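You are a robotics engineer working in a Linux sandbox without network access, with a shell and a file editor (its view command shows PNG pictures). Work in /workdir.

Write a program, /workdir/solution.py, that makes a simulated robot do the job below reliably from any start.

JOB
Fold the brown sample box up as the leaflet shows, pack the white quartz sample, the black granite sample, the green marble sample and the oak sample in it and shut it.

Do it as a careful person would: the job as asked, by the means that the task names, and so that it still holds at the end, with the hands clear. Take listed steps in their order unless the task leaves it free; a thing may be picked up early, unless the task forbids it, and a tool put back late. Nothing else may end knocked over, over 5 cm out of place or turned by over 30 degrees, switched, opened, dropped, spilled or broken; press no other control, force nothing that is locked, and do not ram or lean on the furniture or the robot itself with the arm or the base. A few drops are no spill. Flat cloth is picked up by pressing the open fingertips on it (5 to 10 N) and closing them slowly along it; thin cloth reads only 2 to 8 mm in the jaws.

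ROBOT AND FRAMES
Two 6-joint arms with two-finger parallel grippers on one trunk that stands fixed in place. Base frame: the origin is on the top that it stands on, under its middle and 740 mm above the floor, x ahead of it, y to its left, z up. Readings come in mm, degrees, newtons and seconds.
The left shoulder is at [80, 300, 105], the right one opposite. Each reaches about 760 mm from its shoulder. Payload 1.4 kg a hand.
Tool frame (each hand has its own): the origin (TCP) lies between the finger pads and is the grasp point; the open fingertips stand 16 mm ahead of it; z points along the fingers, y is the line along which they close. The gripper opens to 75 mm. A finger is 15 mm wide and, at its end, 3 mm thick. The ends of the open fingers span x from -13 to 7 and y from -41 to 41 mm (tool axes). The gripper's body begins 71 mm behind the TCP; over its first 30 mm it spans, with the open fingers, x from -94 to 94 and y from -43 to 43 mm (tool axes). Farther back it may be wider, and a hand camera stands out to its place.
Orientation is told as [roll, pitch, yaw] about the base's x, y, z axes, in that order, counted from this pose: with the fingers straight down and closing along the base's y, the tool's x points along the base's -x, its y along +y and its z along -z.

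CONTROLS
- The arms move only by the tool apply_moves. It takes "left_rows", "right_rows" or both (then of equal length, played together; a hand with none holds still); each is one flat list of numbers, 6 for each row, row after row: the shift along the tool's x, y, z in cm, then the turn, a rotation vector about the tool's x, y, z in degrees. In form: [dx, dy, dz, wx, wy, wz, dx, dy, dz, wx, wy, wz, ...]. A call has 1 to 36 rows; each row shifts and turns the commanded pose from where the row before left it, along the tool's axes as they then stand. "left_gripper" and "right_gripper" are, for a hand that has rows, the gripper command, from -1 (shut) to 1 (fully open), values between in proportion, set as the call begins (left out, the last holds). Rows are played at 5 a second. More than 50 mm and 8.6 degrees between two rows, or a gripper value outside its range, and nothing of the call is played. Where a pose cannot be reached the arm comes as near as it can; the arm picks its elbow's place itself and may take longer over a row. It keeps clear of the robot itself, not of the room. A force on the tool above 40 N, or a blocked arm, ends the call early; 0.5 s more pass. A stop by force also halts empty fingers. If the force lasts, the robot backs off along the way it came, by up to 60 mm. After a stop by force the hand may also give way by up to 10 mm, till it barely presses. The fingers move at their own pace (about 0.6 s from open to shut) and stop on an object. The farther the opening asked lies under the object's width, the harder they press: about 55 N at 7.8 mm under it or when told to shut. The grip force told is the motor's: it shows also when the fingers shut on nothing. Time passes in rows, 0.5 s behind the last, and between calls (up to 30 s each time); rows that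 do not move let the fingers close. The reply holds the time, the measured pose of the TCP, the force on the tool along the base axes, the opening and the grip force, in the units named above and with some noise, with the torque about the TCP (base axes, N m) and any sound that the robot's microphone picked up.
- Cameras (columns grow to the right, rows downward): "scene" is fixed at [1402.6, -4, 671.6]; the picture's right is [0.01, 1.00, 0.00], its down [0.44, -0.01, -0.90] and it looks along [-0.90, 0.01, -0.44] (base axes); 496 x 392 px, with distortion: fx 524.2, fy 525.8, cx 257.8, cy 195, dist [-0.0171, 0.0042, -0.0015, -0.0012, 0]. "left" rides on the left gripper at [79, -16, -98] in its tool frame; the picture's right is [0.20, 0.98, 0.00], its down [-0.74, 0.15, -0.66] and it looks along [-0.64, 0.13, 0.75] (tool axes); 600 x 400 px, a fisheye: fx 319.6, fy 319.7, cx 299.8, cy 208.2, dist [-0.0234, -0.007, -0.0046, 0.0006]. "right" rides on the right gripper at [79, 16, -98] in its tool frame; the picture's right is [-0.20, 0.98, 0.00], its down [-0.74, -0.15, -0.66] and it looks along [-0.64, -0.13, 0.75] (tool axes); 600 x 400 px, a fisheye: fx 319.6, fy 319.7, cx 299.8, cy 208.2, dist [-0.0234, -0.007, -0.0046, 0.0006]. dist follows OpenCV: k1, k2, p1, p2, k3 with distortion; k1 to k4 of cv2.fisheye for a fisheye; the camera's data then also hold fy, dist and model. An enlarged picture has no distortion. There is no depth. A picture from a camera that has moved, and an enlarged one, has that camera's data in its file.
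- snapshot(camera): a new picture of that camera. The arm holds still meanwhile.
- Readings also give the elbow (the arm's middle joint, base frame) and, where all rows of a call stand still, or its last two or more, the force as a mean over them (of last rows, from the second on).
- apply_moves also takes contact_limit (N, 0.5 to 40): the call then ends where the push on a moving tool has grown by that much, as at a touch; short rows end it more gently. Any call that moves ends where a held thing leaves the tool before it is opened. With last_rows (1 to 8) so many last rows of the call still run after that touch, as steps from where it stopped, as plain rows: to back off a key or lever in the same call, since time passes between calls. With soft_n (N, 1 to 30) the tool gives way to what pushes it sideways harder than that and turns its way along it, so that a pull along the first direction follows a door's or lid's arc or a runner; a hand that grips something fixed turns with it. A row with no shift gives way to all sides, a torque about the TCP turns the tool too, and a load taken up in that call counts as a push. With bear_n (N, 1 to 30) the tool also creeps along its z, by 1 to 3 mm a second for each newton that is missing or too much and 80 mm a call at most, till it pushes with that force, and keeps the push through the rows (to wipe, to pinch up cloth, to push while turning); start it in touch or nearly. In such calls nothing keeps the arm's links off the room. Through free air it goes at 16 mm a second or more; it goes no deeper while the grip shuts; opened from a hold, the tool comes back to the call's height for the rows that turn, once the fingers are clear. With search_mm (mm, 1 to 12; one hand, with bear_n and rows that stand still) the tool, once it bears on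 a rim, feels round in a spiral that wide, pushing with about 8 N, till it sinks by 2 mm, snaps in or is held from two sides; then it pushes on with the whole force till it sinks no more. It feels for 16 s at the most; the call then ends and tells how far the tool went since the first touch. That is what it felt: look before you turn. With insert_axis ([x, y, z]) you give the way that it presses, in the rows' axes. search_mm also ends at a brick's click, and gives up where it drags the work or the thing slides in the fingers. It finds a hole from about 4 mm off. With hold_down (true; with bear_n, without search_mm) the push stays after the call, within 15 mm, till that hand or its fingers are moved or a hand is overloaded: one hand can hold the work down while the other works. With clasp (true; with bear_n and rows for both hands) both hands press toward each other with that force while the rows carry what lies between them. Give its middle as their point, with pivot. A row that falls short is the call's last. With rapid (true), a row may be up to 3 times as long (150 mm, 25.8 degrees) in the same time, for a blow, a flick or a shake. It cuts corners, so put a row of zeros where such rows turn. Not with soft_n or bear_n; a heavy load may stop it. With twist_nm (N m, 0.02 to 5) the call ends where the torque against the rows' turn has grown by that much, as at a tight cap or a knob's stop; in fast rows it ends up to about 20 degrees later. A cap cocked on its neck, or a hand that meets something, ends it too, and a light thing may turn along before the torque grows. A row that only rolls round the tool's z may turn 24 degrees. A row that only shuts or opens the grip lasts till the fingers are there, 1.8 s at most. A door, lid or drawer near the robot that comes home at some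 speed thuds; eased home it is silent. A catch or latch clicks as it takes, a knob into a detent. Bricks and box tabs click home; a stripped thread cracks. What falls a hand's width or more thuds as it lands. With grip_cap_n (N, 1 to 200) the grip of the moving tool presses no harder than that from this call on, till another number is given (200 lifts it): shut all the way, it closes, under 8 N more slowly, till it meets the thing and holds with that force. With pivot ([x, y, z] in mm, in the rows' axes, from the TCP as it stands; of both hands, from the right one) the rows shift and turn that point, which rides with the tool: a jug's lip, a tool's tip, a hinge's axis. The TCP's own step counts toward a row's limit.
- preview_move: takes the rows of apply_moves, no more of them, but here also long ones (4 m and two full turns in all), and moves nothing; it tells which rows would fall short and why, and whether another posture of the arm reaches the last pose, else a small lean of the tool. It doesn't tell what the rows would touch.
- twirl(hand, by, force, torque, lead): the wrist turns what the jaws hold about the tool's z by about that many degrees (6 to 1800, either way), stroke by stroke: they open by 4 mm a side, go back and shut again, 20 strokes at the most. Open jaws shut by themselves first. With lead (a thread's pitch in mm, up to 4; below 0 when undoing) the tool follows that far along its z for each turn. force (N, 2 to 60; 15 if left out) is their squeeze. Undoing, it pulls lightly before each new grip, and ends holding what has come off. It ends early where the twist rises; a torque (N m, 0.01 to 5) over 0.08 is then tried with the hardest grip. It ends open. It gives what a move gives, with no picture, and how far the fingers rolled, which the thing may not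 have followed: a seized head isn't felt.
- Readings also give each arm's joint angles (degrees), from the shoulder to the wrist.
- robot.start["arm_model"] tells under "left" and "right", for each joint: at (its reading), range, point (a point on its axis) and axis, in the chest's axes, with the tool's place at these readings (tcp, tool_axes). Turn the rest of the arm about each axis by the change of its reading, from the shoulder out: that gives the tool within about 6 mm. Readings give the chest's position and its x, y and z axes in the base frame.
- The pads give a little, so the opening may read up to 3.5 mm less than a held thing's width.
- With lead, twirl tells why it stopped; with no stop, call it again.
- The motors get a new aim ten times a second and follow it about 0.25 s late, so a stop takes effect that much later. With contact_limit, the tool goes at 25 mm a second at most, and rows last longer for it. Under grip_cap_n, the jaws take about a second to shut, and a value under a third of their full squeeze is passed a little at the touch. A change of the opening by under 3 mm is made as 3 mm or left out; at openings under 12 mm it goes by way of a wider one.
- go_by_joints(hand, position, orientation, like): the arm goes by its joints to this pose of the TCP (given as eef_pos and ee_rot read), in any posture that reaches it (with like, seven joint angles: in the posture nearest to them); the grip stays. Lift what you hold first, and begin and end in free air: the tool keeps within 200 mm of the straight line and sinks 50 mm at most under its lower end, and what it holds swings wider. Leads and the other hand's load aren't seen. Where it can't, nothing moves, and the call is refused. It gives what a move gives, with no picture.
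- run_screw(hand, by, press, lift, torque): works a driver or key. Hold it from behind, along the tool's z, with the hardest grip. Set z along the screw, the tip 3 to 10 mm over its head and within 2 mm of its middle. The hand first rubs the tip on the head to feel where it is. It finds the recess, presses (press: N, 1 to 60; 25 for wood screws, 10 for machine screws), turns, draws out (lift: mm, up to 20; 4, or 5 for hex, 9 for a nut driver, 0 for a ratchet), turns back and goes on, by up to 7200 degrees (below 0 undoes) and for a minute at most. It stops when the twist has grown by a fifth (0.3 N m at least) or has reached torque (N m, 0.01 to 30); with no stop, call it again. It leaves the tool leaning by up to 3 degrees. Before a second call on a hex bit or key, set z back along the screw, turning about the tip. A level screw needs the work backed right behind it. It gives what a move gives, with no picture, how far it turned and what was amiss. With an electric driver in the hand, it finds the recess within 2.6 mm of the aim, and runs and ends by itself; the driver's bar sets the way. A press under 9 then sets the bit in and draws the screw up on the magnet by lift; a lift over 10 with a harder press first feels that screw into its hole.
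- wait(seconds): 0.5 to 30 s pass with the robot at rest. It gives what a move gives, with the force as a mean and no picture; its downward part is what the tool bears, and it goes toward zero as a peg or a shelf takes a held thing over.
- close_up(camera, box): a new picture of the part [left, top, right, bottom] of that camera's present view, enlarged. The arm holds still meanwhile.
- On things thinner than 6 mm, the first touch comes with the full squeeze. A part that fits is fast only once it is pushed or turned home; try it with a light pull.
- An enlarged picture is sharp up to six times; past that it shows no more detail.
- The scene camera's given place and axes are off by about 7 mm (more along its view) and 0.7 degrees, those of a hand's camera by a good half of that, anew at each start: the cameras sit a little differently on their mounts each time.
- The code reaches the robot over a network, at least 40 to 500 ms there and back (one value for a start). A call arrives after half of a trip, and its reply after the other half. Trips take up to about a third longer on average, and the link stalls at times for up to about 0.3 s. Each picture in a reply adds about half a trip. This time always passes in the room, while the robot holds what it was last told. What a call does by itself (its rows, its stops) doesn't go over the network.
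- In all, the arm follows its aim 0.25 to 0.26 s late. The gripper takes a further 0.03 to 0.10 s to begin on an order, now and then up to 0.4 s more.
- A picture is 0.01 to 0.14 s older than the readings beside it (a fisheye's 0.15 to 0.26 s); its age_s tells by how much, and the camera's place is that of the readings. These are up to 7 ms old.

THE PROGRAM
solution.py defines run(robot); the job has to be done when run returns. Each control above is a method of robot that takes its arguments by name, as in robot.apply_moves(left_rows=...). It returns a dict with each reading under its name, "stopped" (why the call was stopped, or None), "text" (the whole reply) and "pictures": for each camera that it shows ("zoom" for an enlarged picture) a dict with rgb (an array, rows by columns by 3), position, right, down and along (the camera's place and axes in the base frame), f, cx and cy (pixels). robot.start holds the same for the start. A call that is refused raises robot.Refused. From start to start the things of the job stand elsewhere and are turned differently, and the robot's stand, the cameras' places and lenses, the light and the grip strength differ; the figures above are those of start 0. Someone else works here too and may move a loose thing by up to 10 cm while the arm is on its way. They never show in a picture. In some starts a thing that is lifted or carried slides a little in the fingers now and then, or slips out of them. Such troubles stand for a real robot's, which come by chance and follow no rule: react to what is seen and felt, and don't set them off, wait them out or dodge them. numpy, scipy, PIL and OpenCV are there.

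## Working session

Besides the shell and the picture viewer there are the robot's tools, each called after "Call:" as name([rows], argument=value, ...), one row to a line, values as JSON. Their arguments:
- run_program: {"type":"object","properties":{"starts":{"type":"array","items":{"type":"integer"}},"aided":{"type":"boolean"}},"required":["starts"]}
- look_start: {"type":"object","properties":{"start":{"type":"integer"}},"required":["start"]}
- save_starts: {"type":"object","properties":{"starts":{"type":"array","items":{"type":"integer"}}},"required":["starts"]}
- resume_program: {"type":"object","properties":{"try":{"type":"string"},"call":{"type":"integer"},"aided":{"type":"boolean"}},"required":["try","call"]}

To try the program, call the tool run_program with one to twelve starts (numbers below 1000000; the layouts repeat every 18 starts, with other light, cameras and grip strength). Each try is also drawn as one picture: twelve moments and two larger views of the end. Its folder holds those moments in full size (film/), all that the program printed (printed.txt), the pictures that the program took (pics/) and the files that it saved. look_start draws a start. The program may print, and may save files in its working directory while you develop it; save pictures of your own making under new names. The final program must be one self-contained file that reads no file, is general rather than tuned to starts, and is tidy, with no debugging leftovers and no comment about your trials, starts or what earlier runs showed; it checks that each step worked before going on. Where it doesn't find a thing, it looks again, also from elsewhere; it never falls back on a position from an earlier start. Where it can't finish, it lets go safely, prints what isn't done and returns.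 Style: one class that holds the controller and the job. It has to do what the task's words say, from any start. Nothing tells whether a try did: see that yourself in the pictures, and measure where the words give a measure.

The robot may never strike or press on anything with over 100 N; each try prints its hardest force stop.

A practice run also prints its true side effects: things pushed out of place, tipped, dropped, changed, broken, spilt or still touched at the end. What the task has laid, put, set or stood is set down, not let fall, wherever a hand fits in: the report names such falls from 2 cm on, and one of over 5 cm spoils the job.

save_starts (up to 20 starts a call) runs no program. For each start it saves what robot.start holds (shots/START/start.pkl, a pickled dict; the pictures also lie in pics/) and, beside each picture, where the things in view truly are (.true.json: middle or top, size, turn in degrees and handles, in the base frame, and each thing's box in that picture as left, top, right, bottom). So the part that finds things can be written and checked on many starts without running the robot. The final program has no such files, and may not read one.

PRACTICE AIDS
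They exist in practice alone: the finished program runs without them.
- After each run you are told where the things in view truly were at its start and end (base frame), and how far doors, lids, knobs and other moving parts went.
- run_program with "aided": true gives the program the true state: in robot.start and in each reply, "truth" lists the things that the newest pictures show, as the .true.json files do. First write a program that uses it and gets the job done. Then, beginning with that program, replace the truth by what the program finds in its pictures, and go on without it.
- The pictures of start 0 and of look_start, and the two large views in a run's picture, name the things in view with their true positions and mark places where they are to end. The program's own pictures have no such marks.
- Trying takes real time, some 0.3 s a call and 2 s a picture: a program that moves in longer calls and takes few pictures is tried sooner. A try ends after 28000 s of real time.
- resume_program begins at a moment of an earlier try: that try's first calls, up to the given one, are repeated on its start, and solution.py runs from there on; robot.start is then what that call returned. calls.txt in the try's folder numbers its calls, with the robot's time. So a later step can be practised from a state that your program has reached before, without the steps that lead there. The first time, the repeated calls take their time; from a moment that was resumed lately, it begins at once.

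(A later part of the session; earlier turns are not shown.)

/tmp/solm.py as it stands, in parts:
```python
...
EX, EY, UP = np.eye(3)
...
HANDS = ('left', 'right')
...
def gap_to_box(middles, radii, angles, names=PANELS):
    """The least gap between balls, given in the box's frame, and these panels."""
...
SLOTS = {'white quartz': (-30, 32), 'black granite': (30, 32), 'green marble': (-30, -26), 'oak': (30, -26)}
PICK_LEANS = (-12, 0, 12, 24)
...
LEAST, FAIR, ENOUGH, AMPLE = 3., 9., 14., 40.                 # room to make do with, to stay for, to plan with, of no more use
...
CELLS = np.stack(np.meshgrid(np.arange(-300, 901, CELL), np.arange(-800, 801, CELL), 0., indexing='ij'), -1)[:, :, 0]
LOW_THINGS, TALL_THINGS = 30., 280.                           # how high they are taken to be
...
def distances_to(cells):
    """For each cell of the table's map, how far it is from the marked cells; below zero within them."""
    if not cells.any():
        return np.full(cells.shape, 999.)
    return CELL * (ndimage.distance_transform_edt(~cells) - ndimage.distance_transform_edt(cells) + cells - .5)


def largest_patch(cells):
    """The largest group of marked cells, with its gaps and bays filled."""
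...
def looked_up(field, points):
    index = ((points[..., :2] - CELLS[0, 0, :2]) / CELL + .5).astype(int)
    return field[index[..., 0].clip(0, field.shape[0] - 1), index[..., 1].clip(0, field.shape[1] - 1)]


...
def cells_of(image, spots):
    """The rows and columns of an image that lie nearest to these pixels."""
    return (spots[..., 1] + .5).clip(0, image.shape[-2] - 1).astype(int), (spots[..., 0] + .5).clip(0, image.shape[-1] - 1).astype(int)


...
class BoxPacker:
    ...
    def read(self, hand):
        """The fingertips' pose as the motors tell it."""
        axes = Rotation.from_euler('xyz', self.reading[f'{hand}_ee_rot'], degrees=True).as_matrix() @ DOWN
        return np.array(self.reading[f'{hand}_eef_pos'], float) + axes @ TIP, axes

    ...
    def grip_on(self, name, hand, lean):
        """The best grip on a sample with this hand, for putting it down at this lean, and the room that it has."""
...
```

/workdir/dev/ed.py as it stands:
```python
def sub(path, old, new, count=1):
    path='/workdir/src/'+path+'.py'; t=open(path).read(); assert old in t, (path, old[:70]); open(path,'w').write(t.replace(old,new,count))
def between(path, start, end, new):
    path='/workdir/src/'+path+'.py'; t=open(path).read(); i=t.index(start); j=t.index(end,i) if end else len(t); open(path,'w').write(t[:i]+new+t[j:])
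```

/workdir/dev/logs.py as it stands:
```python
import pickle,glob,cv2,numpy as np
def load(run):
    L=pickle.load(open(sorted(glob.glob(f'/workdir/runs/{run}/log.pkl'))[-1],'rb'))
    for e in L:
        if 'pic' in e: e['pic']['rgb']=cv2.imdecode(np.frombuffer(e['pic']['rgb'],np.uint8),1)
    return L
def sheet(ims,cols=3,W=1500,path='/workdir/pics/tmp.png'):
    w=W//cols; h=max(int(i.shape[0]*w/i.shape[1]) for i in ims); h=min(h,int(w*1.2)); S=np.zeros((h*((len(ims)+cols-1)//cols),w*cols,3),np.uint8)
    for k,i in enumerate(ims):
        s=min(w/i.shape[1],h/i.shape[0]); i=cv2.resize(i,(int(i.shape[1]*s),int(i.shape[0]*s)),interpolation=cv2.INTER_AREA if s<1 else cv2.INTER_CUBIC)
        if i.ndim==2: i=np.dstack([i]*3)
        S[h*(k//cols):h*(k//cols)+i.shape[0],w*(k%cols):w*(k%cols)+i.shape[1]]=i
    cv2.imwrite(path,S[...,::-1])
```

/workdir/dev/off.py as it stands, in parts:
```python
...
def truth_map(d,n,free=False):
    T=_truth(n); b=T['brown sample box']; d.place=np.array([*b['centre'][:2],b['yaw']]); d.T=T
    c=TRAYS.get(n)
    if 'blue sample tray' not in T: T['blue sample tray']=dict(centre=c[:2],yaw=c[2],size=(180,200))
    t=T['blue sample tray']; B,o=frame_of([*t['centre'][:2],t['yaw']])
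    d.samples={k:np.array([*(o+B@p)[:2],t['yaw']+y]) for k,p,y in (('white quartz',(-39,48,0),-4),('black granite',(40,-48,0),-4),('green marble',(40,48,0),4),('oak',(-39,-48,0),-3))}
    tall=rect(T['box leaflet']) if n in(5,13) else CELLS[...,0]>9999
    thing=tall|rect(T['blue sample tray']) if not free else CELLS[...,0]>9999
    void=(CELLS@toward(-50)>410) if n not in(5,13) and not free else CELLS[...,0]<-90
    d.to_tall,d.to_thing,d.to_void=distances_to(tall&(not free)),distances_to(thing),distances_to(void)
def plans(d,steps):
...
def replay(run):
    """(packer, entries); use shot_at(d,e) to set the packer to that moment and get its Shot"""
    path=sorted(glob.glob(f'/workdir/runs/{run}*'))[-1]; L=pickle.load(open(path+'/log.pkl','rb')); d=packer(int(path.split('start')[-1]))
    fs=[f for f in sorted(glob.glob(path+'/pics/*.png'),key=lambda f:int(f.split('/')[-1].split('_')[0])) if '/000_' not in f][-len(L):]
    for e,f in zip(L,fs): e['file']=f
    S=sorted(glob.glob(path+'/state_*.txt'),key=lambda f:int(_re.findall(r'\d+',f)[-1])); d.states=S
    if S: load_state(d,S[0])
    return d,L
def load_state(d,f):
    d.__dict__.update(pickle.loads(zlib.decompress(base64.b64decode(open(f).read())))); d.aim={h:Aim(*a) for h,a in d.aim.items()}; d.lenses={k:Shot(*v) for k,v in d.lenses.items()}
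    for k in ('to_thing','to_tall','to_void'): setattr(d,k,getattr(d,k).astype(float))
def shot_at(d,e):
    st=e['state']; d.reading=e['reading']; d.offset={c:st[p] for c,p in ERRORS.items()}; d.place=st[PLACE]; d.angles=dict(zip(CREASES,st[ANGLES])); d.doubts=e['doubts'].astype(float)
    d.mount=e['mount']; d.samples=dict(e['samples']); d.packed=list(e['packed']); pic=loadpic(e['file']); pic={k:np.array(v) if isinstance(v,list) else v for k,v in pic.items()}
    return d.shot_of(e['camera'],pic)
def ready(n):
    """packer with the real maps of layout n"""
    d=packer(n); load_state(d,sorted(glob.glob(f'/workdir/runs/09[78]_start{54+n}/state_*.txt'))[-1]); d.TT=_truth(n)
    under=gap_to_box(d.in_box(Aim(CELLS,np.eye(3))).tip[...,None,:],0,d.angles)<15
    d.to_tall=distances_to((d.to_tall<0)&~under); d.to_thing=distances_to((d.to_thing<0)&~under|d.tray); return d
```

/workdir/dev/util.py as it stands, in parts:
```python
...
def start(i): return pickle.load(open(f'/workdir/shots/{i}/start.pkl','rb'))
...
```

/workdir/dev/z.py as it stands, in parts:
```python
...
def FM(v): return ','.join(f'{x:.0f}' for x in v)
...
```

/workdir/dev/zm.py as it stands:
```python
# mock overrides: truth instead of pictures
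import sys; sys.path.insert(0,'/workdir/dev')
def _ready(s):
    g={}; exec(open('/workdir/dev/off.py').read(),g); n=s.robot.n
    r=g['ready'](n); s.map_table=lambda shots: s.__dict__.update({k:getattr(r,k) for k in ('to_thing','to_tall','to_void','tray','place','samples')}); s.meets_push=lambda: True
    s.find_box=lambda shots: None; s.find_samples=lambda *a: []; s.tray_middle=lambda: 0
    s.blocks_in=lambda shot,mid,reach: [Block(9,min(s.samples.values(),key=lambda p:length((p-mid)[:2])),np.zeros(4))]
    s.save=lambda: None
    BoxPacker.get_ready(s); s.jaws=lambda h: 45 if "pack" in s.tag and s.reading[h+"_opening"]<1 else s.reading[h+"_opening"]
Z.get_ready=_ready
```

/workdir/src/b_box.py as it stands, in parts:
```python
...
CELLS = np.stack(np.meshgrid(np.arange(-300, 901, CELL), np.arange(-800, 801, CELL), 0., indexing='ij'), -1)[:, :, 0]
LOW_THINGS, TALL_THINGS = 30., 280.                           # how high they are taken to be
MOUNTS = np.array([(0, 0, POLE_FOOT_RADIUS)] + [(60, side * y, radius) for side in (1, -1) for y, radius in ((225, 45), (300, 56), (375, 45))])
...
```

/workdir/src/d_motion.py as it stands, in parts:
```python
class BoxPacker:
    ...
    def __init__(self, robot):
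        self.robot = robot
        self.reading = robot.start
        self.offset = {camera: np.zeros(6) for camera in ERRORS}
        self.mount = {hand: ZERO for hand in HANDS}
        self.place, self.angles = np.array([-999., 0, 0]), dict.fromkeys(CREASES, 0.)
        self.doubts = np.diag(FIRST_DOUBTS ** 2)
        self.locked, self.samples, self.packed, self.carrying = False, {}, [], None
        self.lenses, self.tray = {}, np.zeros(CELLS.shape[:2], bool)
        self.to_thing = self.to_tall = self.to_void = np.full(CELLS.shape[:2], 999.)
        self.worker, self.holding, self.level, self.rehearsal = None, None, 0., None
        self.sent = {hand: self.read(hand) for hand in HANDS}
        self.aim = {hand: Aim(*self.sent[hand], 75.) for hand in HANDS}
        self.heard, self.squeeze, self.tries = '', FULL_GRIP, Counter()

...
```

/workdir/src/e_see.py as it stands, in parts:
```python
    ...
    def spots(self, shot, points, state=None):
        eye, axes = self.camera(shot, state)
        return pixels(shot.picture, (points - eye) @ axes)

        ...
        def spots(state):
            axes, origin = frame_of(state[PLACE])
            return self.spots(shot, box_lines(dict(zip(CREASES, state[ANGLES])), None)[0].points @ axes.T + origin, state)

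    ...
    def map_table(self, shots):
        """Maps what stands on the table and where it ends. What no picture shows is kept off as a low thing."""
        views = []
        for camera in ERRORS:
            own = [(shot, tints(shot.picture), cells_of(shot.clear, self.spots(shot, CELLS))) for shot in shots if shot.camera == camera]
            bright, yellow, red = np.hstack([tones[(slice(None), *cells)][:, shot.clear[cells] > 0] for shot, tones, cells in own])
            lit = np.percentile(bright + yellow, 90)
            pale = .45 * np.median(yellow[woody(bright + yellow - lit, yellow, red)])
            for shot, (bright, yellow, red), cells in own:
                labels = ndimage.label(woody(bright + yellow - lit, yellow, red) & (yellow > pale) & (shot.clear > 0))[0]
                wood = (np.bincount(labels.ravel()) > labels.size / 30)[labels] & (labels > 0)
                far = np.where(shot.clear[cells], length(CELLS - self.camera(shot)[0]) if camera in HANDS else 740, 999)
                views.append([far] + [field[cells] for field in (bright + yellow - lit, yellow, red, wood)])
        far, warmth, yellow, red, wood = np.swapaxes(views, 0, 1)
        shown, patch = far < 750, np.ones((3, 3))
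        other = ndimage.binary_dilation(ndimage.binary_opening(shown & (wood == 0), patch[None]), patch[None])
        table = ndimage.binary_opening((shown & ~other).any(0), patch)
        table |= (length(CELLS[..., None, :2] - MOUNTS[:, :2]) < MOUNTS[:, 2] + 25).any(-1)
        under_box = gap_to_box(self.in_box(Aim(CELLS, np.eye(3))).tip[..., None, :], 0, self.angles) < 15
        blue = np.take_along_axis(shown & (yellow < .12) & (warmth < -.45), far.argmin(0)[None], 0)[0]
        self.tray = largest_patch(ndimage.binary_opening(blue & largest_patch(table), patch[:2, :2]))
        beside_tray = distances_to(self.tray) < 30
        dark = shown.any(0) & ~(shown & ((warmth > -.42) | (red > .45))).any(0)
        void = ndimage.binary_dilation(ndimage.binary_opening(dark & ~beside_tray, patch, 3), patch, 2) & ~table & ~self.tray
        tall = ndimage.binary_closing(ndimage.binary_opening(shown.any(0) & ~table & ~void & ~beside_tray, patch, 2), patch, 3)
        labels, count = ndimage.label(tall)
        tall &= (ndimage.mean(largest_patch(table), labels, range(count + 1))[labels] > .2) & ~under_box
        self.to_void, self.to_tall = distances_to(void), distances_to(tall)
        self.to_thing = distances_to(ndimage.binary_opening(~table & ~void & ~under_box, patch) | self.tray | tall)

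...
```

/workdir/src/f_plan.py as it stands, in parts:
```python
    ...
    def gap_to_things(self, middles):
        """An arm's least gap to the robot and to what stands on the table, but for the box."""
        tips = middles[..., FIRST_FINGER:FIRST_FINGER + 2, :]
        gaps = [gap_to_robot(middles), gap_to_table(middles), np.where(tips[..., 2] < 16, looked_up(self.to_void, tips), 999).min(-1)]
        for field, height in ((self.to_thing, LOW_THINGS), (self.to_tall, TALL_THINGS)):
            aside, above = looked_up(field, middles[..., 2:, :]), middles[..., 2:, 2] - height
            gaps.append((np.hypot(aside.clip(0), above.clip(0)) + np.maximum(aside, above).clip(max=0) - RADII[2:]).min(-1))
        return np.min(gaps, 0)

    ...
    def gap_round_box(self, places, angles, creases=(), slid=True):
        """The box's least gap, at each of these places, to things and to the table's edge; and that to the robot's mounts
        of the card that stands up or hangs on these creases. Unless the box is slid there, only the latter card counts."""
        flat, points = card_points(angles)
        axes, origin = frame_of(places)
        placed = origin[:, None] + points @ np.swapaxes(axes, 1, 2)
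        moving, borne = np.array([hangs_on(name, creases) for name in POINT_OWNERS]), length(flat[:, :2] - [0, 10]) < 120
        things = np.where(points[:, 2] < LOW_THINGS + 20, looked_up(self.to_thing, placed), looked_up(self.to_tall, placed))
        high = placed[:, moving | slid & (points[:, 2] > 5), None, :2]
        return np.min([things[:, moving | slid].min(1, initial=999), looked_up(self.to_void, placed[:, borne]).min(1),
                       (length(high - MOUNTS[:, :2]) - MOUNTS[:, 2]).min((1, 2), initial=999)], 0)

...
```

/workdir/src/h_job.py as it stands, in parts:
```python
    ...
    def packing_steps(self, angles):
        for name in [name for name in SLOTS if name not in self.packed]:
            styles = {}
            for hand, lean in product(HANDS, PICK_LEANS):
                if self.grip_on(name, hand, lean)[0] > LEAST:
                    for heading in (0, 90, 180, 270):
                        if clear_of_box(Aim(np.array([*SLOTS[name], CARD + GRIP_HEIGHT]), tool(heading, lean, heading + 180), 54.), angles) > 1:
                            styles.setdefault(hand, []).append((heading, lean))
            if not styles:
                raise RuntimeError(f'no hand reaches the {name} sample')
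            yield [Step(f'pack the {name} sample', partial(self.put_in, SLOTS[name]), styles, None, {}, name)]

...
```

View /workdir/runs/103_start10/film.png

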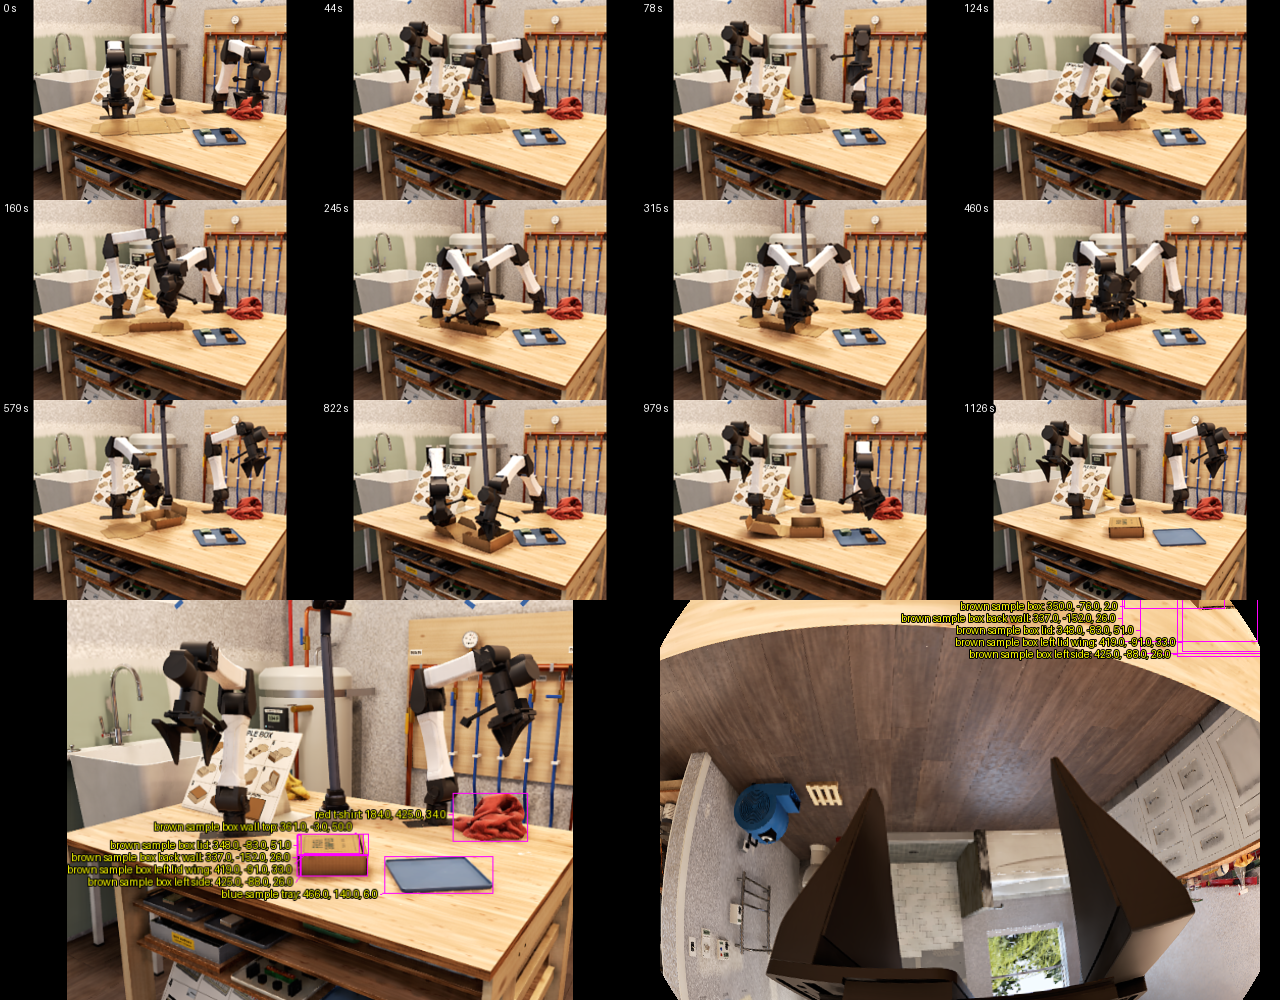

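```bash
cd /workdir; ls -la --time-style=full-iso runs/10[23]_start*/log.txt runs/10[23]_start0/solution.py /tmp/mk/17.txt /tmp/mk/0.txt | cut -c30-; cat > dev/msum.py <<'E'
import sys,glob,re
for n in (sys.argv[1:] or range(18)):
    out=[]
    for l in open(f'/tmp/mk/{n}.txt'):
        w=re.search(r'DO (.*?) ([-\d,]*) (left|right) (\(.*?\)) room (-?\d+)',l)
        if w: out.append((f'[{w[2]}]' if w[2] else ''.join(x[0] for x in w[1].replace('the ','').split()))+w[3][0]+w[5])
        elif 'goal' in l: g=l.split('goal')[1].split(); out.append(f'G{g[0]}/{g[1]}')
        elif l.startswith('Trying'): out.append('!'+l.split(': ')[1][:14])
        elif re.search(r'END cpu',l): out.append(l.split('] ')[1].strip())
        elif 'Error' in l: out.append(l.strip()[:100])
    print(n,' '.join(out))
E
python3 dev/msum.py
```

```text
86 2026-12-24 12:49:44.432966707 +0000 /tmp/mk/0.txt
83 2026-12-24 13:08:51.385015083 +0000 /tmp/mk/17.txt
84 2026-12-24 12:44:19.661119623 +0000 runs/102_start0/log.txt
74 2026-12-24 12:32:14.934058018 +0000 runs/102_start0/solution.py
93 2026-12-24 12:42:31.368948441 +0000 runs/102_start2/log.txt
24 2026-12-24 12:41:40.579639219 +0000 runs/102_start4/log.txt
52 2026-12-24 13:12:33.597024456 +0000 runs/103_start0/log.txt
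02 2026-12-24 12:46:32.723194056 +0000 runs/103_start0/solution.py
86 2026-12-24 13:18:30.849039524 +0000 runs/103_start10/log.txt
37 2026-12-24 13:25:56.817058334 +0000 runs/103_start2/log.txt
45 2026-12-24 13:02:08.888998107 +0000 runs/103_start4/log.txt
0 frsul21 G240,-20,40/16 [240,-20,40]l40 flsur29 flfeir27 G260,20,80/12 [260,20,80]l40 flbeir12 G260,-80,120/13 [260,-80,120]l40 frfeil31 G180,100,-130/12 [180,80,-160]r39 [180,100,-130]l36 frbeir23 G180,60,150/17 [180,60,150]l36 cwtl31 ffwul22 lfwl22 G360,-40,40/27 [260,60,110]l40 [340,-20,50]r38 [360,-40,40]r14 fbwur11 brwl40 blwl11 bfl22 srwl33 slwr10 pwqsl40 pbgsl40 pgmsl40 posl40 G300,-80,10/15 [300,-80,10]r14 flul30 slr38 END cpu 163
1 flsur34 frsul34 flfeir17 G340,-60,60/14 [340,-60,60]l40 flbeir30 G160,-100,30/13 [160,-100,30]l17 frfeir18 G180,-120,-20/7 [180,-120,-20]l40 frbeir8 G220,-40,0/17 !no hand can mo G220,-40,0/17 !no hand can mo G220,-40,0/17 !no hand can mo END cpu 82
2 flsur32 frsul23 frfeil26 flfeir24 G220,-80,-160/13 [220,-80,-160]r40 flbeir19 G340,-160,-150/19 [320,-140,-150]l40 [340,-160,-150]l40 frbeir20 cwtl27 ffwul22 lfwl15 G460,-120,120/14 [400,-100,-180]r25 [460,-120,120]l12 fbwul20 blwr18 G340,-180,40/31 !no hand can mo G340,-180,40/31 !no hand can mo G340,-180,40/31 !no hand can mo END cpu 113
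3 flsur32 G340,-240,30/14 [300,-240,110]r40 [340,-240,60]r40 [340,-240,30]r33 frsur16 flfeir34 G260,-220,160/12 [300,-240,140]r33 [260,-220,160]r40 flbeir23 G240,0,150/12 [240,-80,170]l40 [240,0,150]r40 frfeil15 G340,140,130/16 [300,100,150]l38 [340,140,130]r40 frbeil7 cwtl14 ffwul16 lfwl13 fbwul10 blwr17 G280,-140,20/28 [240,-40,-130]l16 [240,-100,-90]l40 [240,-140,-30]l25 [240,-140,0]r10 [280,-140,20]r33 brwl30 bfl22 srwl35 G220,-140,-10/25 [240,-140,0]r33 [220,-140,-10]r14 slwl29 pwqsl40 pbgsl40 pgmsl40 posl40 flul17 slr15 END cpu 202
4 flsur32 frsul29 G340,-40,70/15 [340,-40,70]l40 flfeir40 flbeir21 G200,-140,30/13 [200,-140,30]l40 frfeir25 G260,60,-140/18 [240,-220,-30]r40 [240,-220,-50]l40 [260,60,-140]r18 frbeir17 cwtl14 ffwul22 lfwl19 fbwur16 G300,140,-180/33 [300,140,-180]l40 blwr40 brwr25 bfr22 srwr31 slwr24 pwqsl40 pbgsl40 pgmsl40 posl40 flur40 sll21 END cpu 139
5 flsul32 frsur22 G340,20,-70/13 [340,20,-70]l40 flfeil28 G280,-20,-100/13 [280,-20,-100]l40 frbeir15 G220,0,-110/14 [220,0,-110]l40 flbeil20 G300,-20,-110/15 [300,-20,-110]l40 frfeir17 cwtl23 G360,-40,-140/17 [360,-40,-140]l40 ffwul21 lfwl16 fbwur14 G460,60,160/27 [440,40,170]l27 [460,60,160]l10 brwr34 blwr16 bfr16 slwr29 srwr23 pwqsr40 pbgsr40 pgmsl28 G380,-100,40/16 [480,60,140]l6 !no hand can mo G380,-120,40/16 !no hand can mo G380,-120,40/16 !no hand can mo END cpu 169
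6 frsul24 flsur21 G200,0,40/13 [200,0,40]r21 flfeir17 GFalse/-99 !there is no ro GFalse/-99 !there is no ro GFalse/-99 !there is no ro END cpu 40
7 G220,-100,139/10 G220,-120,139/11 [220,-120,139]r19 frsul27 G220,-100,140/16 [220,-100,140]l40 flsur28 flfeir26 frfeil14 G180,100,-160/12 [160,0,-180]r40 [180,100,-160]r19 flbeil13 G300,-80,100/17 [160,-20,170]r19 [280,-80,110]r40 [300,-80,100]l40 frbeil21 cwtr17 ffwur21 lfwr13 G180,80,-160/12 [180,80,-160]l30 fbwur18 G220,-140,0/31 [200,-100,-20]r14 [220,-140,0]r33 brwl40 blwl21 bfl27 slwl34 srwl27 pwqsl40 pbgsl40 pgmsl40 posl40 flul21 slr17 END cpu 140
8 flsur19 frsur17 G280,-140,30/13 [280,-140,30]r40 flfeir16 G300,-100,50/13 [300,-100,50]l40 flbeir13 G220,-140,10/13 [280,-140,40]l40 [220,-140,10]l40 frfeir29 G280,-60,-150/18 [320,-200,70]l40 [320,-200,100]r40 [240,-160,170]r40 [280,-60,-150]l40 frbeir24 cwtl31 ffwul17 lfwl23 fbwur14 G240,-240,0/29 [260,-160,-70]r40 [240,-200,-20]r19 !no hand can mo brwl21 G240,-240,0/29 !no hand can mo G240,-240,0/29 !no hand can mo END cpu 150
9 flsur14 frsur19 G300,-60,60/15 [300,-60,60]l40 flfeir31 flbeir16 G280,-120,10/13 [280,-120,10]l40 frfeir14 G300,20,-150/18 [340,-160,70]l34 !no hand can mo G300,20,-150/19 !no hand can mo G300,20,-150/19 !no hand can mo END cpu 85
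10 flsur32 G260,-140,140/15 [260,-140,140]r40 frsul28 frfeil22 flfeir14 G240,-180,-70/14 [240,-160,-110]r26 [240,-180,-70]r38 frbeir26 flbeil15 G320,-40,-140/18 [320,-40,-140]r26 cwtl30 ffwul17 lfwl22 fbwur14 G220,-160,0/31 [260,-100,-80]l39 [240,-120,-20]l22 [220,-160,0]r17 blwl29 brwl24 bfl23 slwl32 srwl21 pwqsl40 pbgsl40 pgmsl40 posl40 flul29 slr13 END cpu 158
11 frsul23 G260,-20,40/15 [260,-20,40]r29 flsur18 flfeir25 G280,-40,70/16 [280,-40,70]l40 frfeil19 flbeir17 G320,-60,100/14 [320,-60,90]r40 [320,-60,100]r40 frbeil17 G200,20,-160/18 [260,-120,140]r40 [200,-80,-180]r40 [200,20,-160]r30 cwtl17 ffwul21 lfwl18 fbwur16 G220,-200,-10/30 [220,-140,-40]r24 [220,-180,-20]r24 !no hand can mo brwl35 G220,-200,-10/30 !no hand can mo G220,-200,-10/30 !no hand can mo END cpu 127
12 frsul19 G240,-80,70/13 [220,-80,60]l40 [240,-80,70]l40 flsur30 frfeil18 G200,-80,50/9 [200,-80,50]l40 flfeir9 GFalse/-99 !there is no ro GFalse/-99 !there is no ro GFalse/-99 !there is no ro END cpu 53
13 frsul14 G220,-60,60/15 [180,-20,40]l3 [200,-40,50]l21 [220,-60,60]l11 flsur25 flfeir17 GFalse/-99 !there is no ro GFalse/-99 !there is no ro GFalse/-99 !there is no ro END cpu 49
14 frsur25 G340,-40,70/17 [320,-60,60]r34 [340,-40,70]l11 flsur34 flbeir21 flfeir20 G320,-160,120/14 [340,-140,110]r40 [320,-160,120]r40 frfeil14 frbeil14 G260,-20,-170/19 [240,-80,160]r40 [260,-20,-170]l40 cwtl34 ffwul17 lfwl16 fbwur17 G260,140,-180/33 [260,140,-180]l40 blwr40 brwr22 bfr26 slwr30 srwr28 pwqsl31 pbgsl40 pgmsl40 posl40 flur40 sll18 END cpu 146
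15 frsul18 G260,-80,60/15 [240,-80,50]l23 [260,-80,60]l11 flsur33 flfeir29 G320,-120,50/7 [320,-120,50]l40 flbeir7 G180,-140,20/13 [180,-140,20]r27 frfeir21 GFalse/-99 !there is no ro GFalse/-99 !there is no ro GFalse/-99 !there is no ro END cpu 68
16 frsul11 G220,-60,50/15 [220,-60,50]r40 flsur29 flfeir24 G220,-40,-120/11 [260,-80,70]r40 [240,-140,170]r40 [200,-120,-160]l40 [220,-40,-120]l21 flbeil26 frbeir16 G180,-60,30/17 [200,-120,-160]l21 [220,-140,170]l40 [260,-100,70]r40 [180,-60,30]l40 frfeir18 cwtr33 ffwur22 lfwr22 G300,-60,-180/12 [260,-60,70]r40 [300,-60,-180]l29 fbwur17 G340,-60,140/13 [340,-60,140]l29 blwr20 G200,-180,0/13 [280,-80,-150]l40 [240,-120,-30]l40 [220,-160,-10]r27 !no hand can mo brwl40 G200,-140,0/16 [200,-140,0]r24 bfl14 slwl15 G320,-40,170/22 [240,-140,-60]r24 [240,-100,-110]l40 [300,-60,-180]r29 [320,-40,170]l9 srwr13 pwqsl34 pbgsl40 pgmsl40 posl40 flur17 sll30 END cpu 228
17 flsur32 !no hand reache !no hand reache !no hand reache END cpu 19
```

```bash
cd /workdir; cat > /tmp/t6.py <<'E'
exec(open('/workdir/dev/off.py').read())
for n in range(18):
    d=ready(n); d.place=np.array([-999.,0,0])
    print(n,[(k[0:2],*(round(max(d.grip_on(k,h,l)[0] for l in PICK_LEANS)) for h in HANDS)) for k in SLOTS], end=' ')
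    d=ready(n); print([(round(max(d.grip_on(k,h,l)[0] for l in PICK_LEANS for h in HANDS))) for k in SLOTS])
d=ready(17); print(d.samples)
E
OMP_NUM_THREADS=1 python3 /tmp/t6.py; cat /tmp/mk/17.txt | cut -c1-150
```

```text
0 [('wh', 20, -297), ('bl', 20, -297), ('gr', 20, 19), ('oa', 20, -297)] [20, 20, 20, 20]
1 [('wh', 20, -297), ('bl', 20, 19), ('gr', 19, -297), ('oa', 20, 19)] [20, 20, 19, 20]
2 [('wh', 20, 19), ('bl', 20, 19), ('gr', 20, 19), ('oa', 20, 19)] [20, 20, 20, 20]
3 [('wh', 20, 20), ('bl', 19, 19), ('gr', 19, 19), ('oa', 19, 20)] [20, 19, 19, 20]
4 [('wh', 20, -297), ('bl', 19, -297), ('gr', 19, -297), ('oa', 20, 19)] [20, 19, 19, 20]
5 [('wh', 18, 19), ('bl', -297, 20), ('gr', 19, 20), ('oa', -297, 20)] [19, 20, 20, 20]
6 [('wh', 20, 19), ('bl', 20, -297), ('gr', 20, 19), ('oa', 20, -297)] [20, 20, 20, 20]
7 [('wh', 20, 19), ('bl', 20, -297), ('gr', 20, 19), ('oa', 20, -297)] [20, 20, 20, 20]
8 [('wh', 19, 19), ('bl', 20, 19), ('gr', 20, 20), ('oa', 16, 19)] [19, 20, 20, 19]
9 [('wh', 7, -297), ('bl', 20, 19), ('gr', 16, 19), ('oa', 11, -297)] [7, 20, 19, 11]
10 [('wh', 19, -297), ('bl', 20, -297), ('gr', 20, 19), ('oa', 18, -297)] [19, 20, 20, 18]
11 [('wh', 20, -297), ('bl', 20, -297), ('gr', 20, -297), ('oa', 20, 19)] [20, 20, 20, 20]
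12 [('wh', 20, 20), ('bl', 20, -297), ('gr', 20, 19), ('oa', 20, 19)] [20, 20, 20, 20]
13 [('wh', -297, 20), ('bl', -297, 20), ('gr', -297, 20), ('oa', -297, 20)] [20, 20, 20, 20]
14 [('wh', 20, -297), ('bl', 20, -297), ('gr', 20, -297), ('oa', 20, 19)] [20, 20, 20, 20]
15 [('wh', 20, 19), ('bl', 20, 19), ('gr', 20, 20), ('oa', 20, 19)] [20, 20, 20, 20]
16 [('wh', 20, -297), ('bl', 20, 20), ('gr', 20, 19), ('oa', 20, 19)] [20, 20, 20, 20]
17 [('wh', 20, 19), ('bl', 3, -297), ('gr', 17, 19), ('oa', 11, -297)] [20, 3, 19, 11]
{'white quartz': array([436.9,  92.4,  15. ]), 'black granite': array([498.9, 198.4,  12. ]), 'green marble': array([408.9, 166.4,  21. ]), 'oak': array([522.9, 120.4,  12. ])}
--- start 17
[16 29s] STEP fold the left side up 2 cpu 8
[16 29s] DO fold the left side up  right (1, -45) room 32 hold 25,-40,2 z-44,44,-79 up-0,62
[35 84s] STEP fold the right side up 1 cpu 12
Trying to fold the right side up: no hand reaches the black granite sample.
[42 93s] STEP fold the right side up 1 cpu 14
Trying to fold the right side up: no hand reaches the black granite sample.
[49 103s] STEP fold the right side up 1 cpu 16
Trying to fold the right side up: no hand reaches the black granite sample.
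[56 112s] STEP fold the right side up 1 cpu 19
[56 112s] END cpu 19
END {'fold the left side up': 1, 'fold the right side up': 3} after fold the left side up
time 112
```

```bash
cd /workdir; cat src/c_pictures.py | sed -n 1,190p
```

```text
# ------------------------------------------------------------------------------------ pictures

# A picture with its camera's name and joint angles, the camera's place and axes as seen from the fingertips,
# its edge maps, sharp and softened, and which of its pixels are clear of the robot.
Shot = namedtuple('Shot', 'camera picture joints eye axes edges soft clear')
# Points on straight lines: their ways along them, and whether the line is a dark one or a step in colour.
Lines = namedtuple('Lines', 'points ways dark')
Fit = namedtuple('Fit', 'score match shown state certainty')
# A thing of a sample's size: how clearly it shows, its place, and its share of each sample's colour.
Block = namedtuple('Block', 'merit place shares')
DIRECTIONS = np.arange(0, 180, 15)
GOOD_MATCH = {'scene': .38, 'left': .24, 'right': .24}
MATCH = .2                                                    # the least share of its lines that a picture of the box shows
FINGER = np.array([(14, -4, 4), (14, 7, 4), (-12, -4, 4), (14, -4, -70), (14, 28, -62), (-95, -4, -62), (-95, 15, -62)])

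# What is tracked, as one vector: the errors of both arms' joints and of the scene camera, the box's place,
# its creases' angles, and an error of the camera that holds for one picture only.
ERRORS = {'left': slice(0, 6), 'right': slice(6, 12), 'scene': slice(12, 18)}
PLACE, ANGLES, JOLT = slice(18, 21), slice(21, 21 + len(CREASES)), slice(-6, None)
FIRST_DOUBTS = np.r_[[1.5, 1, 1, 1.5, 2, 2.5] * 2, 7, 7, 7, .7, .7, .7, 15, 15, 4, [.3] * len(CREASES), .7, .7, .7, .3, .3, .3]


def pixels(picture, rays):
    """Where rays, given along the camera's right, down and view, meet its picture."""
    x, y, z = np.moveaxis(rays, -1, 0)
    scale = 1 / np.maximum(z, 1)
    if picture.get('model') == 'fisheye':
        off = np.hypot(x, y) + 1e-9
        angle = np.minimum(np.arctan2(off, z), 1.4)
        scale = angle * np.polyval([*picture['dist'][::-1], 1], angle ** 2) / off
    return np.stack([picture['cx'] + picture['f'] * scale * x, picture['cy'] + picture.get('fy', picture['f']) * scale * y], -1)


def cells_of(image, spots):
    """The rows and columns of an image that lie nearest to these pixels."""
    return (spots[..., 1] + .5).clip(0, image.shape[-2] - 1).astype(int), (spots[..., 0] + .5).clip(0, image.shape[-1] - 1).astype(int)


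def direction_across(ways):
    return np.round(azimuth_of(ways) / 15 + 6).astype(int) % len(DIRECTIONS)


def edge_maps(rgb):
    """How strongly [kind, direction, row, column] a picture shows a step in colour (0) and a dark line (1)."""
    red, green, blue = np.log(np.moveaxis(rgb, -1, 0) + np.float32(12))
    tones = np.dstack([(red + green + blue) / 3, 1.25 * (red - blue), 4 * (green - .7 * red - .3 * blue)])
    y, x = np.mgrid[-9:10, -9:10]
    maps = np.zeros((2, len(DIRECTIONS), *red.shape), np.uint8)
    for index, (c, s) in enumerate(zip(*cos_sin(DIRECTIONS))):
        off, fade = x * c + y * s, np.exp(-(y * c - x * s) ** 2 / 24.5)
        step, bell = off * np.exp(-off ** 2 / 2.4) * fade, np.exp(-off ** 2 / 6.5) * fade
        line = bell * (off ** 2 - np.average(off ** 2, weights=bell))
        strength = np.stack([length(cv2.filter2D(tones, -1, step / abs(step).sum())) / .045,
                             cv2.filter2D(tones[..., 0], -1, line / abs(line).sum()).clip(0) / .0175])
        maps[:, index] = 255 * (strength / (strength + 1)) ** 2
    return maps


def tints(picture):
    """For each pixel, on a log scale: its brightness, its red over blue and its red over green."""
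    red, green, blue = np.log(np.moveaxis(cv2.GaussianBlur(picture['rgb'], (0, 0), 1.5), -1, 0) + np.float32(12))
    return np.stack([(red + green + blue) / 3, red - blue, red - green])


def sample_colours(bright, yellow, red):
    """Which pixels have the colour of each sample, in the order of SLOTS."""
    return np.array([(bright > 5.05) & (abs(yellow) < .33), bright < 4.15,
                     (red < .05) & (yellow > .1) & (bright < 5.35), (yellow > .75) & (bright > 4.4)])


def merged(blocks):
    """Joins what several pictures show of the same blocks. Polished stone can glare white, so white counts least."""
    groups = []
    for block in sorted(blocks, key=lambda block: -block.merit):
        near = [group for group in groups if length((group[0].place - block.place)[:2]) < SAMPLE - 5]
        if not near:
            groups.append([block])
        elif length((near[0][0].place - block.place)[:2]) < SAMPLE / 2:
            near[0].append(block)
    shares = [np.array([block.shares for block in group]) for group in groups]
    return [Block(sum(block.merit for block in group), group[0].place, np.r_[part[:, 0].min(), part[:, 1:].max(0)])
            for group, part in zip(groups, shares)]


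def looks_like(shares, name, packed):
    """Whether a block with these shares of each colour can be this sample."""
    shares = {other: share for other, share in zip(SLOTS, shares) if other not in packed}
    return max(shares.values()) <= max(shares[name], .2)


def woody(warmth, yellow, red):
    """Which pixels show wood or card, by their warmth against that of the best lit wood."""
    return ((warmth > -.22) | (yellow > .62) & (warmth > -.6)) & (red < .45)


def softened(maps, reach, around):
    """Edge maps that forgive a miss of `reach` cells, less what the grain shows in the cells around."""
    disc = cv2.getStructuringElement(cv2.MORPH_ELLIPSE, (2 * reach + 1,) * 2)
    soft = np.array([[cv2.GaussianBlur(cv2.dilate(part, disc), (0, 0), reach) for part in kind] for kind in maps], np.float32) / 255
    return soft - ndimage.uniform_filter(soft, (1, 1, around, around)) - .02


def along_outline(corners, step):
    """Points spread along an outline's longer sides, and their ways."""
    corners = np.array([(x, y, 0.) for x, y in corners])
    for start, way in zip(corners, np.roll(corners, -1, 0) - corners):
        count = round(length(way) / step)
        for part in (np.arange(count) + .5) / max(count, 1):
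            yield start + part * way, way / length(way)


def flat_lines():
    """The edges, creases and slots of the flat blank on both of its faces, and the panel that each point is on."""
    def on_crease(point, name):
        return name != 'floor' and abs((point[:2] - PANELS[name].crease) @ PANELS[name].outward[:2]) < .1

    rows = [((sign * x, -69.3, CARD), EX, True, 0) for sign in NAME for x in (31, 42, 53)]
    for index, (name, panel) in enumerate(PANELS.items()):
        for point, way in along_outline(panel.outline, 9):
            if not any(on_crease(point, child) for child in CREASES if PANELS[child].parent == name):
                rows += [(point + height * UP, way, on_crease(point, name), index) for height in (0, CARD)]
    *lines, owners = map(np.array, zip(*rows))
    return Lines(*lines), owners


FLAT_LINES, OWNERS = flat_lines()
BOUNDS = np.array([(np.min(panel.outline, 0), np.max(panel.outline, 0)) for panel in PANELS.values()])


def box_lines(angles, eye):
    """The card's lines in the box's frame, and which of them an eye sees there."""
    axes, shifts = map(np.array, zip(*folded(angles).values()))
    points, ways = dot(axes[OWNERS], FLAT_LINES.points[:, None]) + shifts[OWNERS], dot(axes[OWNERS], FLAT_LINES.ways[:, None])
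    flat = np.array([0] + [angles[name] for name in CREASES])[OWNERS] < 25
    lines = Lines(points, ways, FLAT_LINES.dark & flat)
    if eye is None:
        return lines, None
    starts, ends = (points - shifts[:, None]) @ axes, (eye - shifts[:, None]) @ axes
    share = (CARD / 2 - starts[..., 2]) / (ends - starts + 1e-9)[..., 2]
    met = (starts + share[..., None] * (ends - starts))[..., :2]
    hidden = (share > 0) & (share < 1) & (met > BOUNDS[:, :1] - .1).all(-1) & (met < BOUNDS[:, 1:] + .1).all(-1)
    return lines, ~hidden.any(0)


def mount_error(shots, jaws):
    """The shift of a hand's camera that puts the open fingertips where these pictures show them."""
    shot, grey = shots[0], np.max([shot.picture['rgb'] for shot in shots], 0).mean(-1)

    def spots(points, shift=ZERO):
        return pixels(shot.picture, (points - shot.eye - shift) @ shot.axes)

    tips, shown = np.array([(10, side * (jaws / 2 + 1.5), .5) for side in (-1, 1)]), []
    for tip in tips:
        patch = tip + np.arange(-36, 26, .25)[:, None, None] * UP + np.arange(-18, 18, .25)[:, None] * EY
        view = ndimage.gaussian_filter(ndimage.map_coordinates(grey, spots(patch).T[::-1], order=1).T, 1)
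        finger, behind = np.percentile(view[:20], 8), np.median(view[-40:])
        labels = ndimage.label(view < (finger + behind) / 2)[0]
        part = labels == np.bincount(labels[:5].ravel(), labels[:5].ravel() > 0).argmax()
        end = np.flatnonzero(part.sum(1) >= 6).max(initial=0)
        if behind < 1.7 * finger or not 40 < end < len(view) - 8 or part[end - 12].sum() > 40:
            return None
        shown.append(spots(patch[end, part[end - 5]].mean(0)))
    return optimize.least_squares(lambda shift: np.r_[(spots(tips, shift) - shown).ravel() / .6, shift / 3], ZERO).x


def sample_lines():
    corners = mirrored([(SAMPLE / 2, -SAMPLE / 2), (SAMPLE / 2, SAMPLE / 2)])
    rows = [(point + (TRAY_FLOOR + height) * UP, way, False) for point, way in along_outline(corners, 9) for height in (0, SAMPLE_HEIGHT)]
    return Lines(*map(np.array, zip(*rows)))


def square_grid(middle, count, cell):
    steps = cell * np.arange(-count, count + 1)
    return np.stack(np.meshgrid(middle[0] + steps, middle[1] + steps, 0., indexing='ij'), -1)[:, :, 0]


def peaks_of(merits, places, count, spacing):
    """The indices of the highest merits whose places lie well apart."""
    merits, peaks = merits.copy(), []
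    for _ in range(count):
        peaks.append(np.unravel_index(merits.argmax(), merits.shape))
        merits[spacing(places, places[peaks[-1]]) < 1] = -np.inf
    return peaks


def viewpoints(hand, target, distances):
    """Aims from which a hand's camera shows a point above its fingers."""
    axes = np.array([tool(heading, lean, azimuth_of(FOOT[hand] - target)) for heading in range(0, 360, 30) for lean in (0, 15, 30)])
    return stacked([Aim(target - turn @ [82 - .34 * far, -16 * SIDE[hand], .94 * far - 114], turn, 75.) for turn in axes for far in distances])
```

```bash
cd /workdir; cat > /tmp/p.py <<'E'
import sys; sys.path.insert(0,'/workdir/dev')
from ed import *
sub('b_box','''LOW_THINGS, TALL_THINGS = 30., 280.                           # how high they are taken to be''',
'''LOW_THINGS, HEAPS, TALL_THINGS = 30., 110., 280.              # how high they are taken to be''')
sub('d_motion','self.to_thing = self.to_tall = self.to_void','self.to_thing = self.to_heap = self.to_tall = self.to_void')
sub('f_plan','((self.to_thing, LOW_THINGS), (self.to_tall, TALL_THINGS))','((self.to_thing, LOW_THINGS), (self.to_heap, HEAPS), (self.to_tall, TALL_THINGS))')
sub('f_plan','looked_up(self.to_thing, placed), looked_up(self.to_tall, placed))','looked_up(self.to_thing, placed), looked_up(self.to_heap, placed))')
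sub('e_see','''for field in (bright + yellow - lit, yellow, red, wood)])
        far, warmth, yellow, red, wood = np.swapaxes(views, 0, 1)
''','''for field in (bright + yellow - lit, yellow, red, wood)]
                             + [wood[cells_of(wood, self.spots(shot, CELLS + HEAPS * UP))]])
        far, warmth, yellow, red, wood, clear_above = np.swapaxes(views, 0, 1)
''')
sub('e_see','''        self.to_void, self.to_tall = distances_to(void), distances_to(tall)
''','''        towering = ndimage.mean(clear_above.any(0), labels, range(count + 1))[labels] < .85
        self.dbg=[(ndimage.center_of_mass(labels==k),(labels==k).sum(),clear_above.any(0)[labels==k].mean()) for k in range(1,count+1) if (tall&(labels==k)).any()]
        self.to_void, self.to_heap, self.to_tall = distances_to(void), distances_to(tall), distances_to(tall & towering)
''')
E
python3 /tmp/p.py; sed -i "s/('to_thing','to_tall','to_void')/('to_thing','to_heap','to_tall','to_void')/g; s/('to_thing','to_tall','to_void','tray'/('to_thing','to_heap','to_tall','to_void','tray'/" dev/z.py dev/zm.py; cat > /tmp/t7.py <<'E'
exec(open('/workdir/dev/off.py').read())
for n in eval(sys.argv[1]):
    d,L=replay(f'09[78]_start{54+n}'); keep={k:getattr(d,k) for k in ('offset','place','angles','mount','samples')}
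    S=[shot_at(d,e) for e in L if e['n']<=29]; d.__dict__.update(keep)
    d.map_table([d.lenses[h]._replace(picture=d.robot.start['pictures'][h]) for h in HANDS][:0]+S)
    print(n,[(FM:=(round(c[0]*10-300),round(c[1]*10-800)),int(a),round(float(f),2)) for c,a,f in d.dbg],flush=True)
    pickle.dump({k:getattr(d,k) for k in ('to_thing','to_heap','to_tall','to_void','tray')},open(f'/workdir/dev/map{n}.pkl','wb'))
E
export OMP_NUM_THREADS=1; python3 /tmp/t7.py "range(0,9)" > /tmp/a.txt 2>&1 & python3 /tmp/t7.py "range(9,18)" > /tmp/b.txt 2>&1; wait; cat /tmp/a.txt /tmp/b.txt
```

```text
0 [((-190, -73), 575, 0.01), ((130, -466), 94, 0.0)]
1 [((-162, -186), 832, 0.0), ((-37, 408), 63, 0.0), ((177, 496), 288, 0.09)]
2 [((-157, -74), 1054, 0.07), ((217, 478), 154, 0.38)]
3 [((-139, -261), 524, 0.0), ((194, 410), 177, 0.28)]
4 [((-104, -184), 461, 0.0), ((-195, 207), 544, 0.03), ((187, 551), 488, 0.14), ((671, -90), 60, 0.0)]
5 [((-151, -155), 607, 0.14), ((-94, 388), 106, 0.77), ((412, 562), 1784, 0.06), ((788, -357), 1001, 0.0)]
6 [((-197, -118), 431, 0.06), ((71, -567), 247, 0.0), ((402, -220), 110, 0.96), ((506, -101), 55, 1.0)]
7 [((-193, -147), 506, 0.09), ((-209, 498), 392, 0.0)]
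8 [((-156, -196), 421, 0.0), ((-265, -10), 10, 0.0), ((183, 415), 202, 0.23), ((269, -545), 69, 1.0), ((390, -415), 30, 0.97)]
9 [((-134, -230), 646, 0.03), ((199, 437), 339, 0.12)]
10 [((-129, -197), 495, 0.03), ((200, 404), 210, 0.32)]
11 [((-170, -143), 684, 0.0), ((-250, 350), 45, 0.0)]
12 [((-161, -120), 622, 0.1), ((86, 623), 93, 0.0)]
13 [((574, 267), 1891, 0.05), ((700, -556), 490, 0.04), ((793, -137), 56, 0.0)]
14 [((-176, -99), 962, 0.06), ((208, 521), 183, 0.36)]
15 [((-149, -266), 807, 0.12), ((-215, 182), 356, 0.0), ((141, 514), 234, 0.0)]
16 [((-202, -147), 417, 0.04), ((106, 494), 65, 0.0)]
17 [((-151, -66), 848, 0.12), ((173, 442), 355, 0.21)]
```

```bash
cd /workdir; cat > /tmp/p.py <<'E'
import sys; sys.path.insert(0,'/workdir/dev')
from ed import *
sub('b_box','''LOW_THINGS, HEAPS, TALL_THINGS = 30., 110., 280.              # how high they are taken to be''','''LOW_THINGS, TALL_THINGS = 30., 280.                           # how high they are taken to be''')
sub('d_motion','self.to_thing = self.to_heap = self.to_tall = self.to_void','self.to_thing = self.to_tall = self.to_void')
sub('f_plan','((self.to_thing, LOW_THINGS), (self.to_heap, HEAPS), (self.to_tall, TALL_THINGS))','((self.to_thing, LOW_THINGS), (self.to_tall, TALL_THINGS))')
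sub('f_plan','looked_up(self.to_thing, placed), looked_up(self.to_heap, placed))','looked_up(self.to_thing, placed), looked_up(self.to_tall, placed))')
sub('e_see','CELLS + HEAPS * UP','CELLS + 100 * UP')
between('e_see','        tall &= (ndimage.mean','        self.to_thing = distances_to','''        on_table, seen_over = (ndimage.mean(cells, labels, range(count + 1))[labels] for cells in (largest_patch(table), clear_above.any(0)))
        tall &= (on_table > .2) & ~under_box
        self.to_void, self.to_tall = distances_to(void), distances_to(tall & (seen_over < .85))
''')
sub('h_job','''            styles = {}
            for hand, lean in product(HANDS, PICK_LEANS):
                if self.grip_on(name, hand, lean)[0] > LEAST:
''','''            styles, rooms = {}, {(hand, lean): self.grip_on(name, hand, lean)[0] for hand, lean in product(HANDS, PICK_LEANS)}
            for (hand, lean), room in rooms.items():
                if room > np.clip(max(rooms.values()) - 5, -15, LEAST):
''')
E
python3 /tmp/p.py; sed -i "s/'to_heap',//g" dev/z.py dev/zm.py /tmp/t7.py; sed -i "s/^    print(n,\[(FM.*$/    print(n)/" /tmp/t7.py
python3 - <<'E'
p='/workdir/dev/off.py'; t=open(p).read()
i=t.index("    under=gap_to_box(d.in_box"); t=t[:i]+"    d.__dict__.update(pickle.load(open(f'/workdir/dev/map{n}.pkl','rb'))); return d\n"
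open(p,'w').write(t)
E
export OMP_NUM_THREADS=1; python3 /tmp/t7.py "range(0,9)" > /tmp/a.txt 2>&1 & python3 /tmp/t7.py "range(9,18)" > /tmp/b.txt 2>&1; wait; tail -n2 /tmp/a.txt /tmp/b.txt; grep -n "tall" src/e_see.py
```

```text
==> /tmp/a.txt <==
7
8

==> /tmp/b.txt <==
16
17
166:        tall = ndimage.binary_closing(ndimage.binary_opening(shown.any(0) & ~table & ~void & ~beside_tray, patch, 2), patch, 3)
167:        labels, count = ndimage.label(tall)
169:        tall &= (on_table > .2) & ~under_box
170:        self.to_void, self.to_tall = distances_to(void), distances_to(tall & (seen_over < .85))
171:        self.to_thing = distances_to(ndimage.binary_opening(~table & ~void & ~under_box, patch) | self.tray | tall)
```

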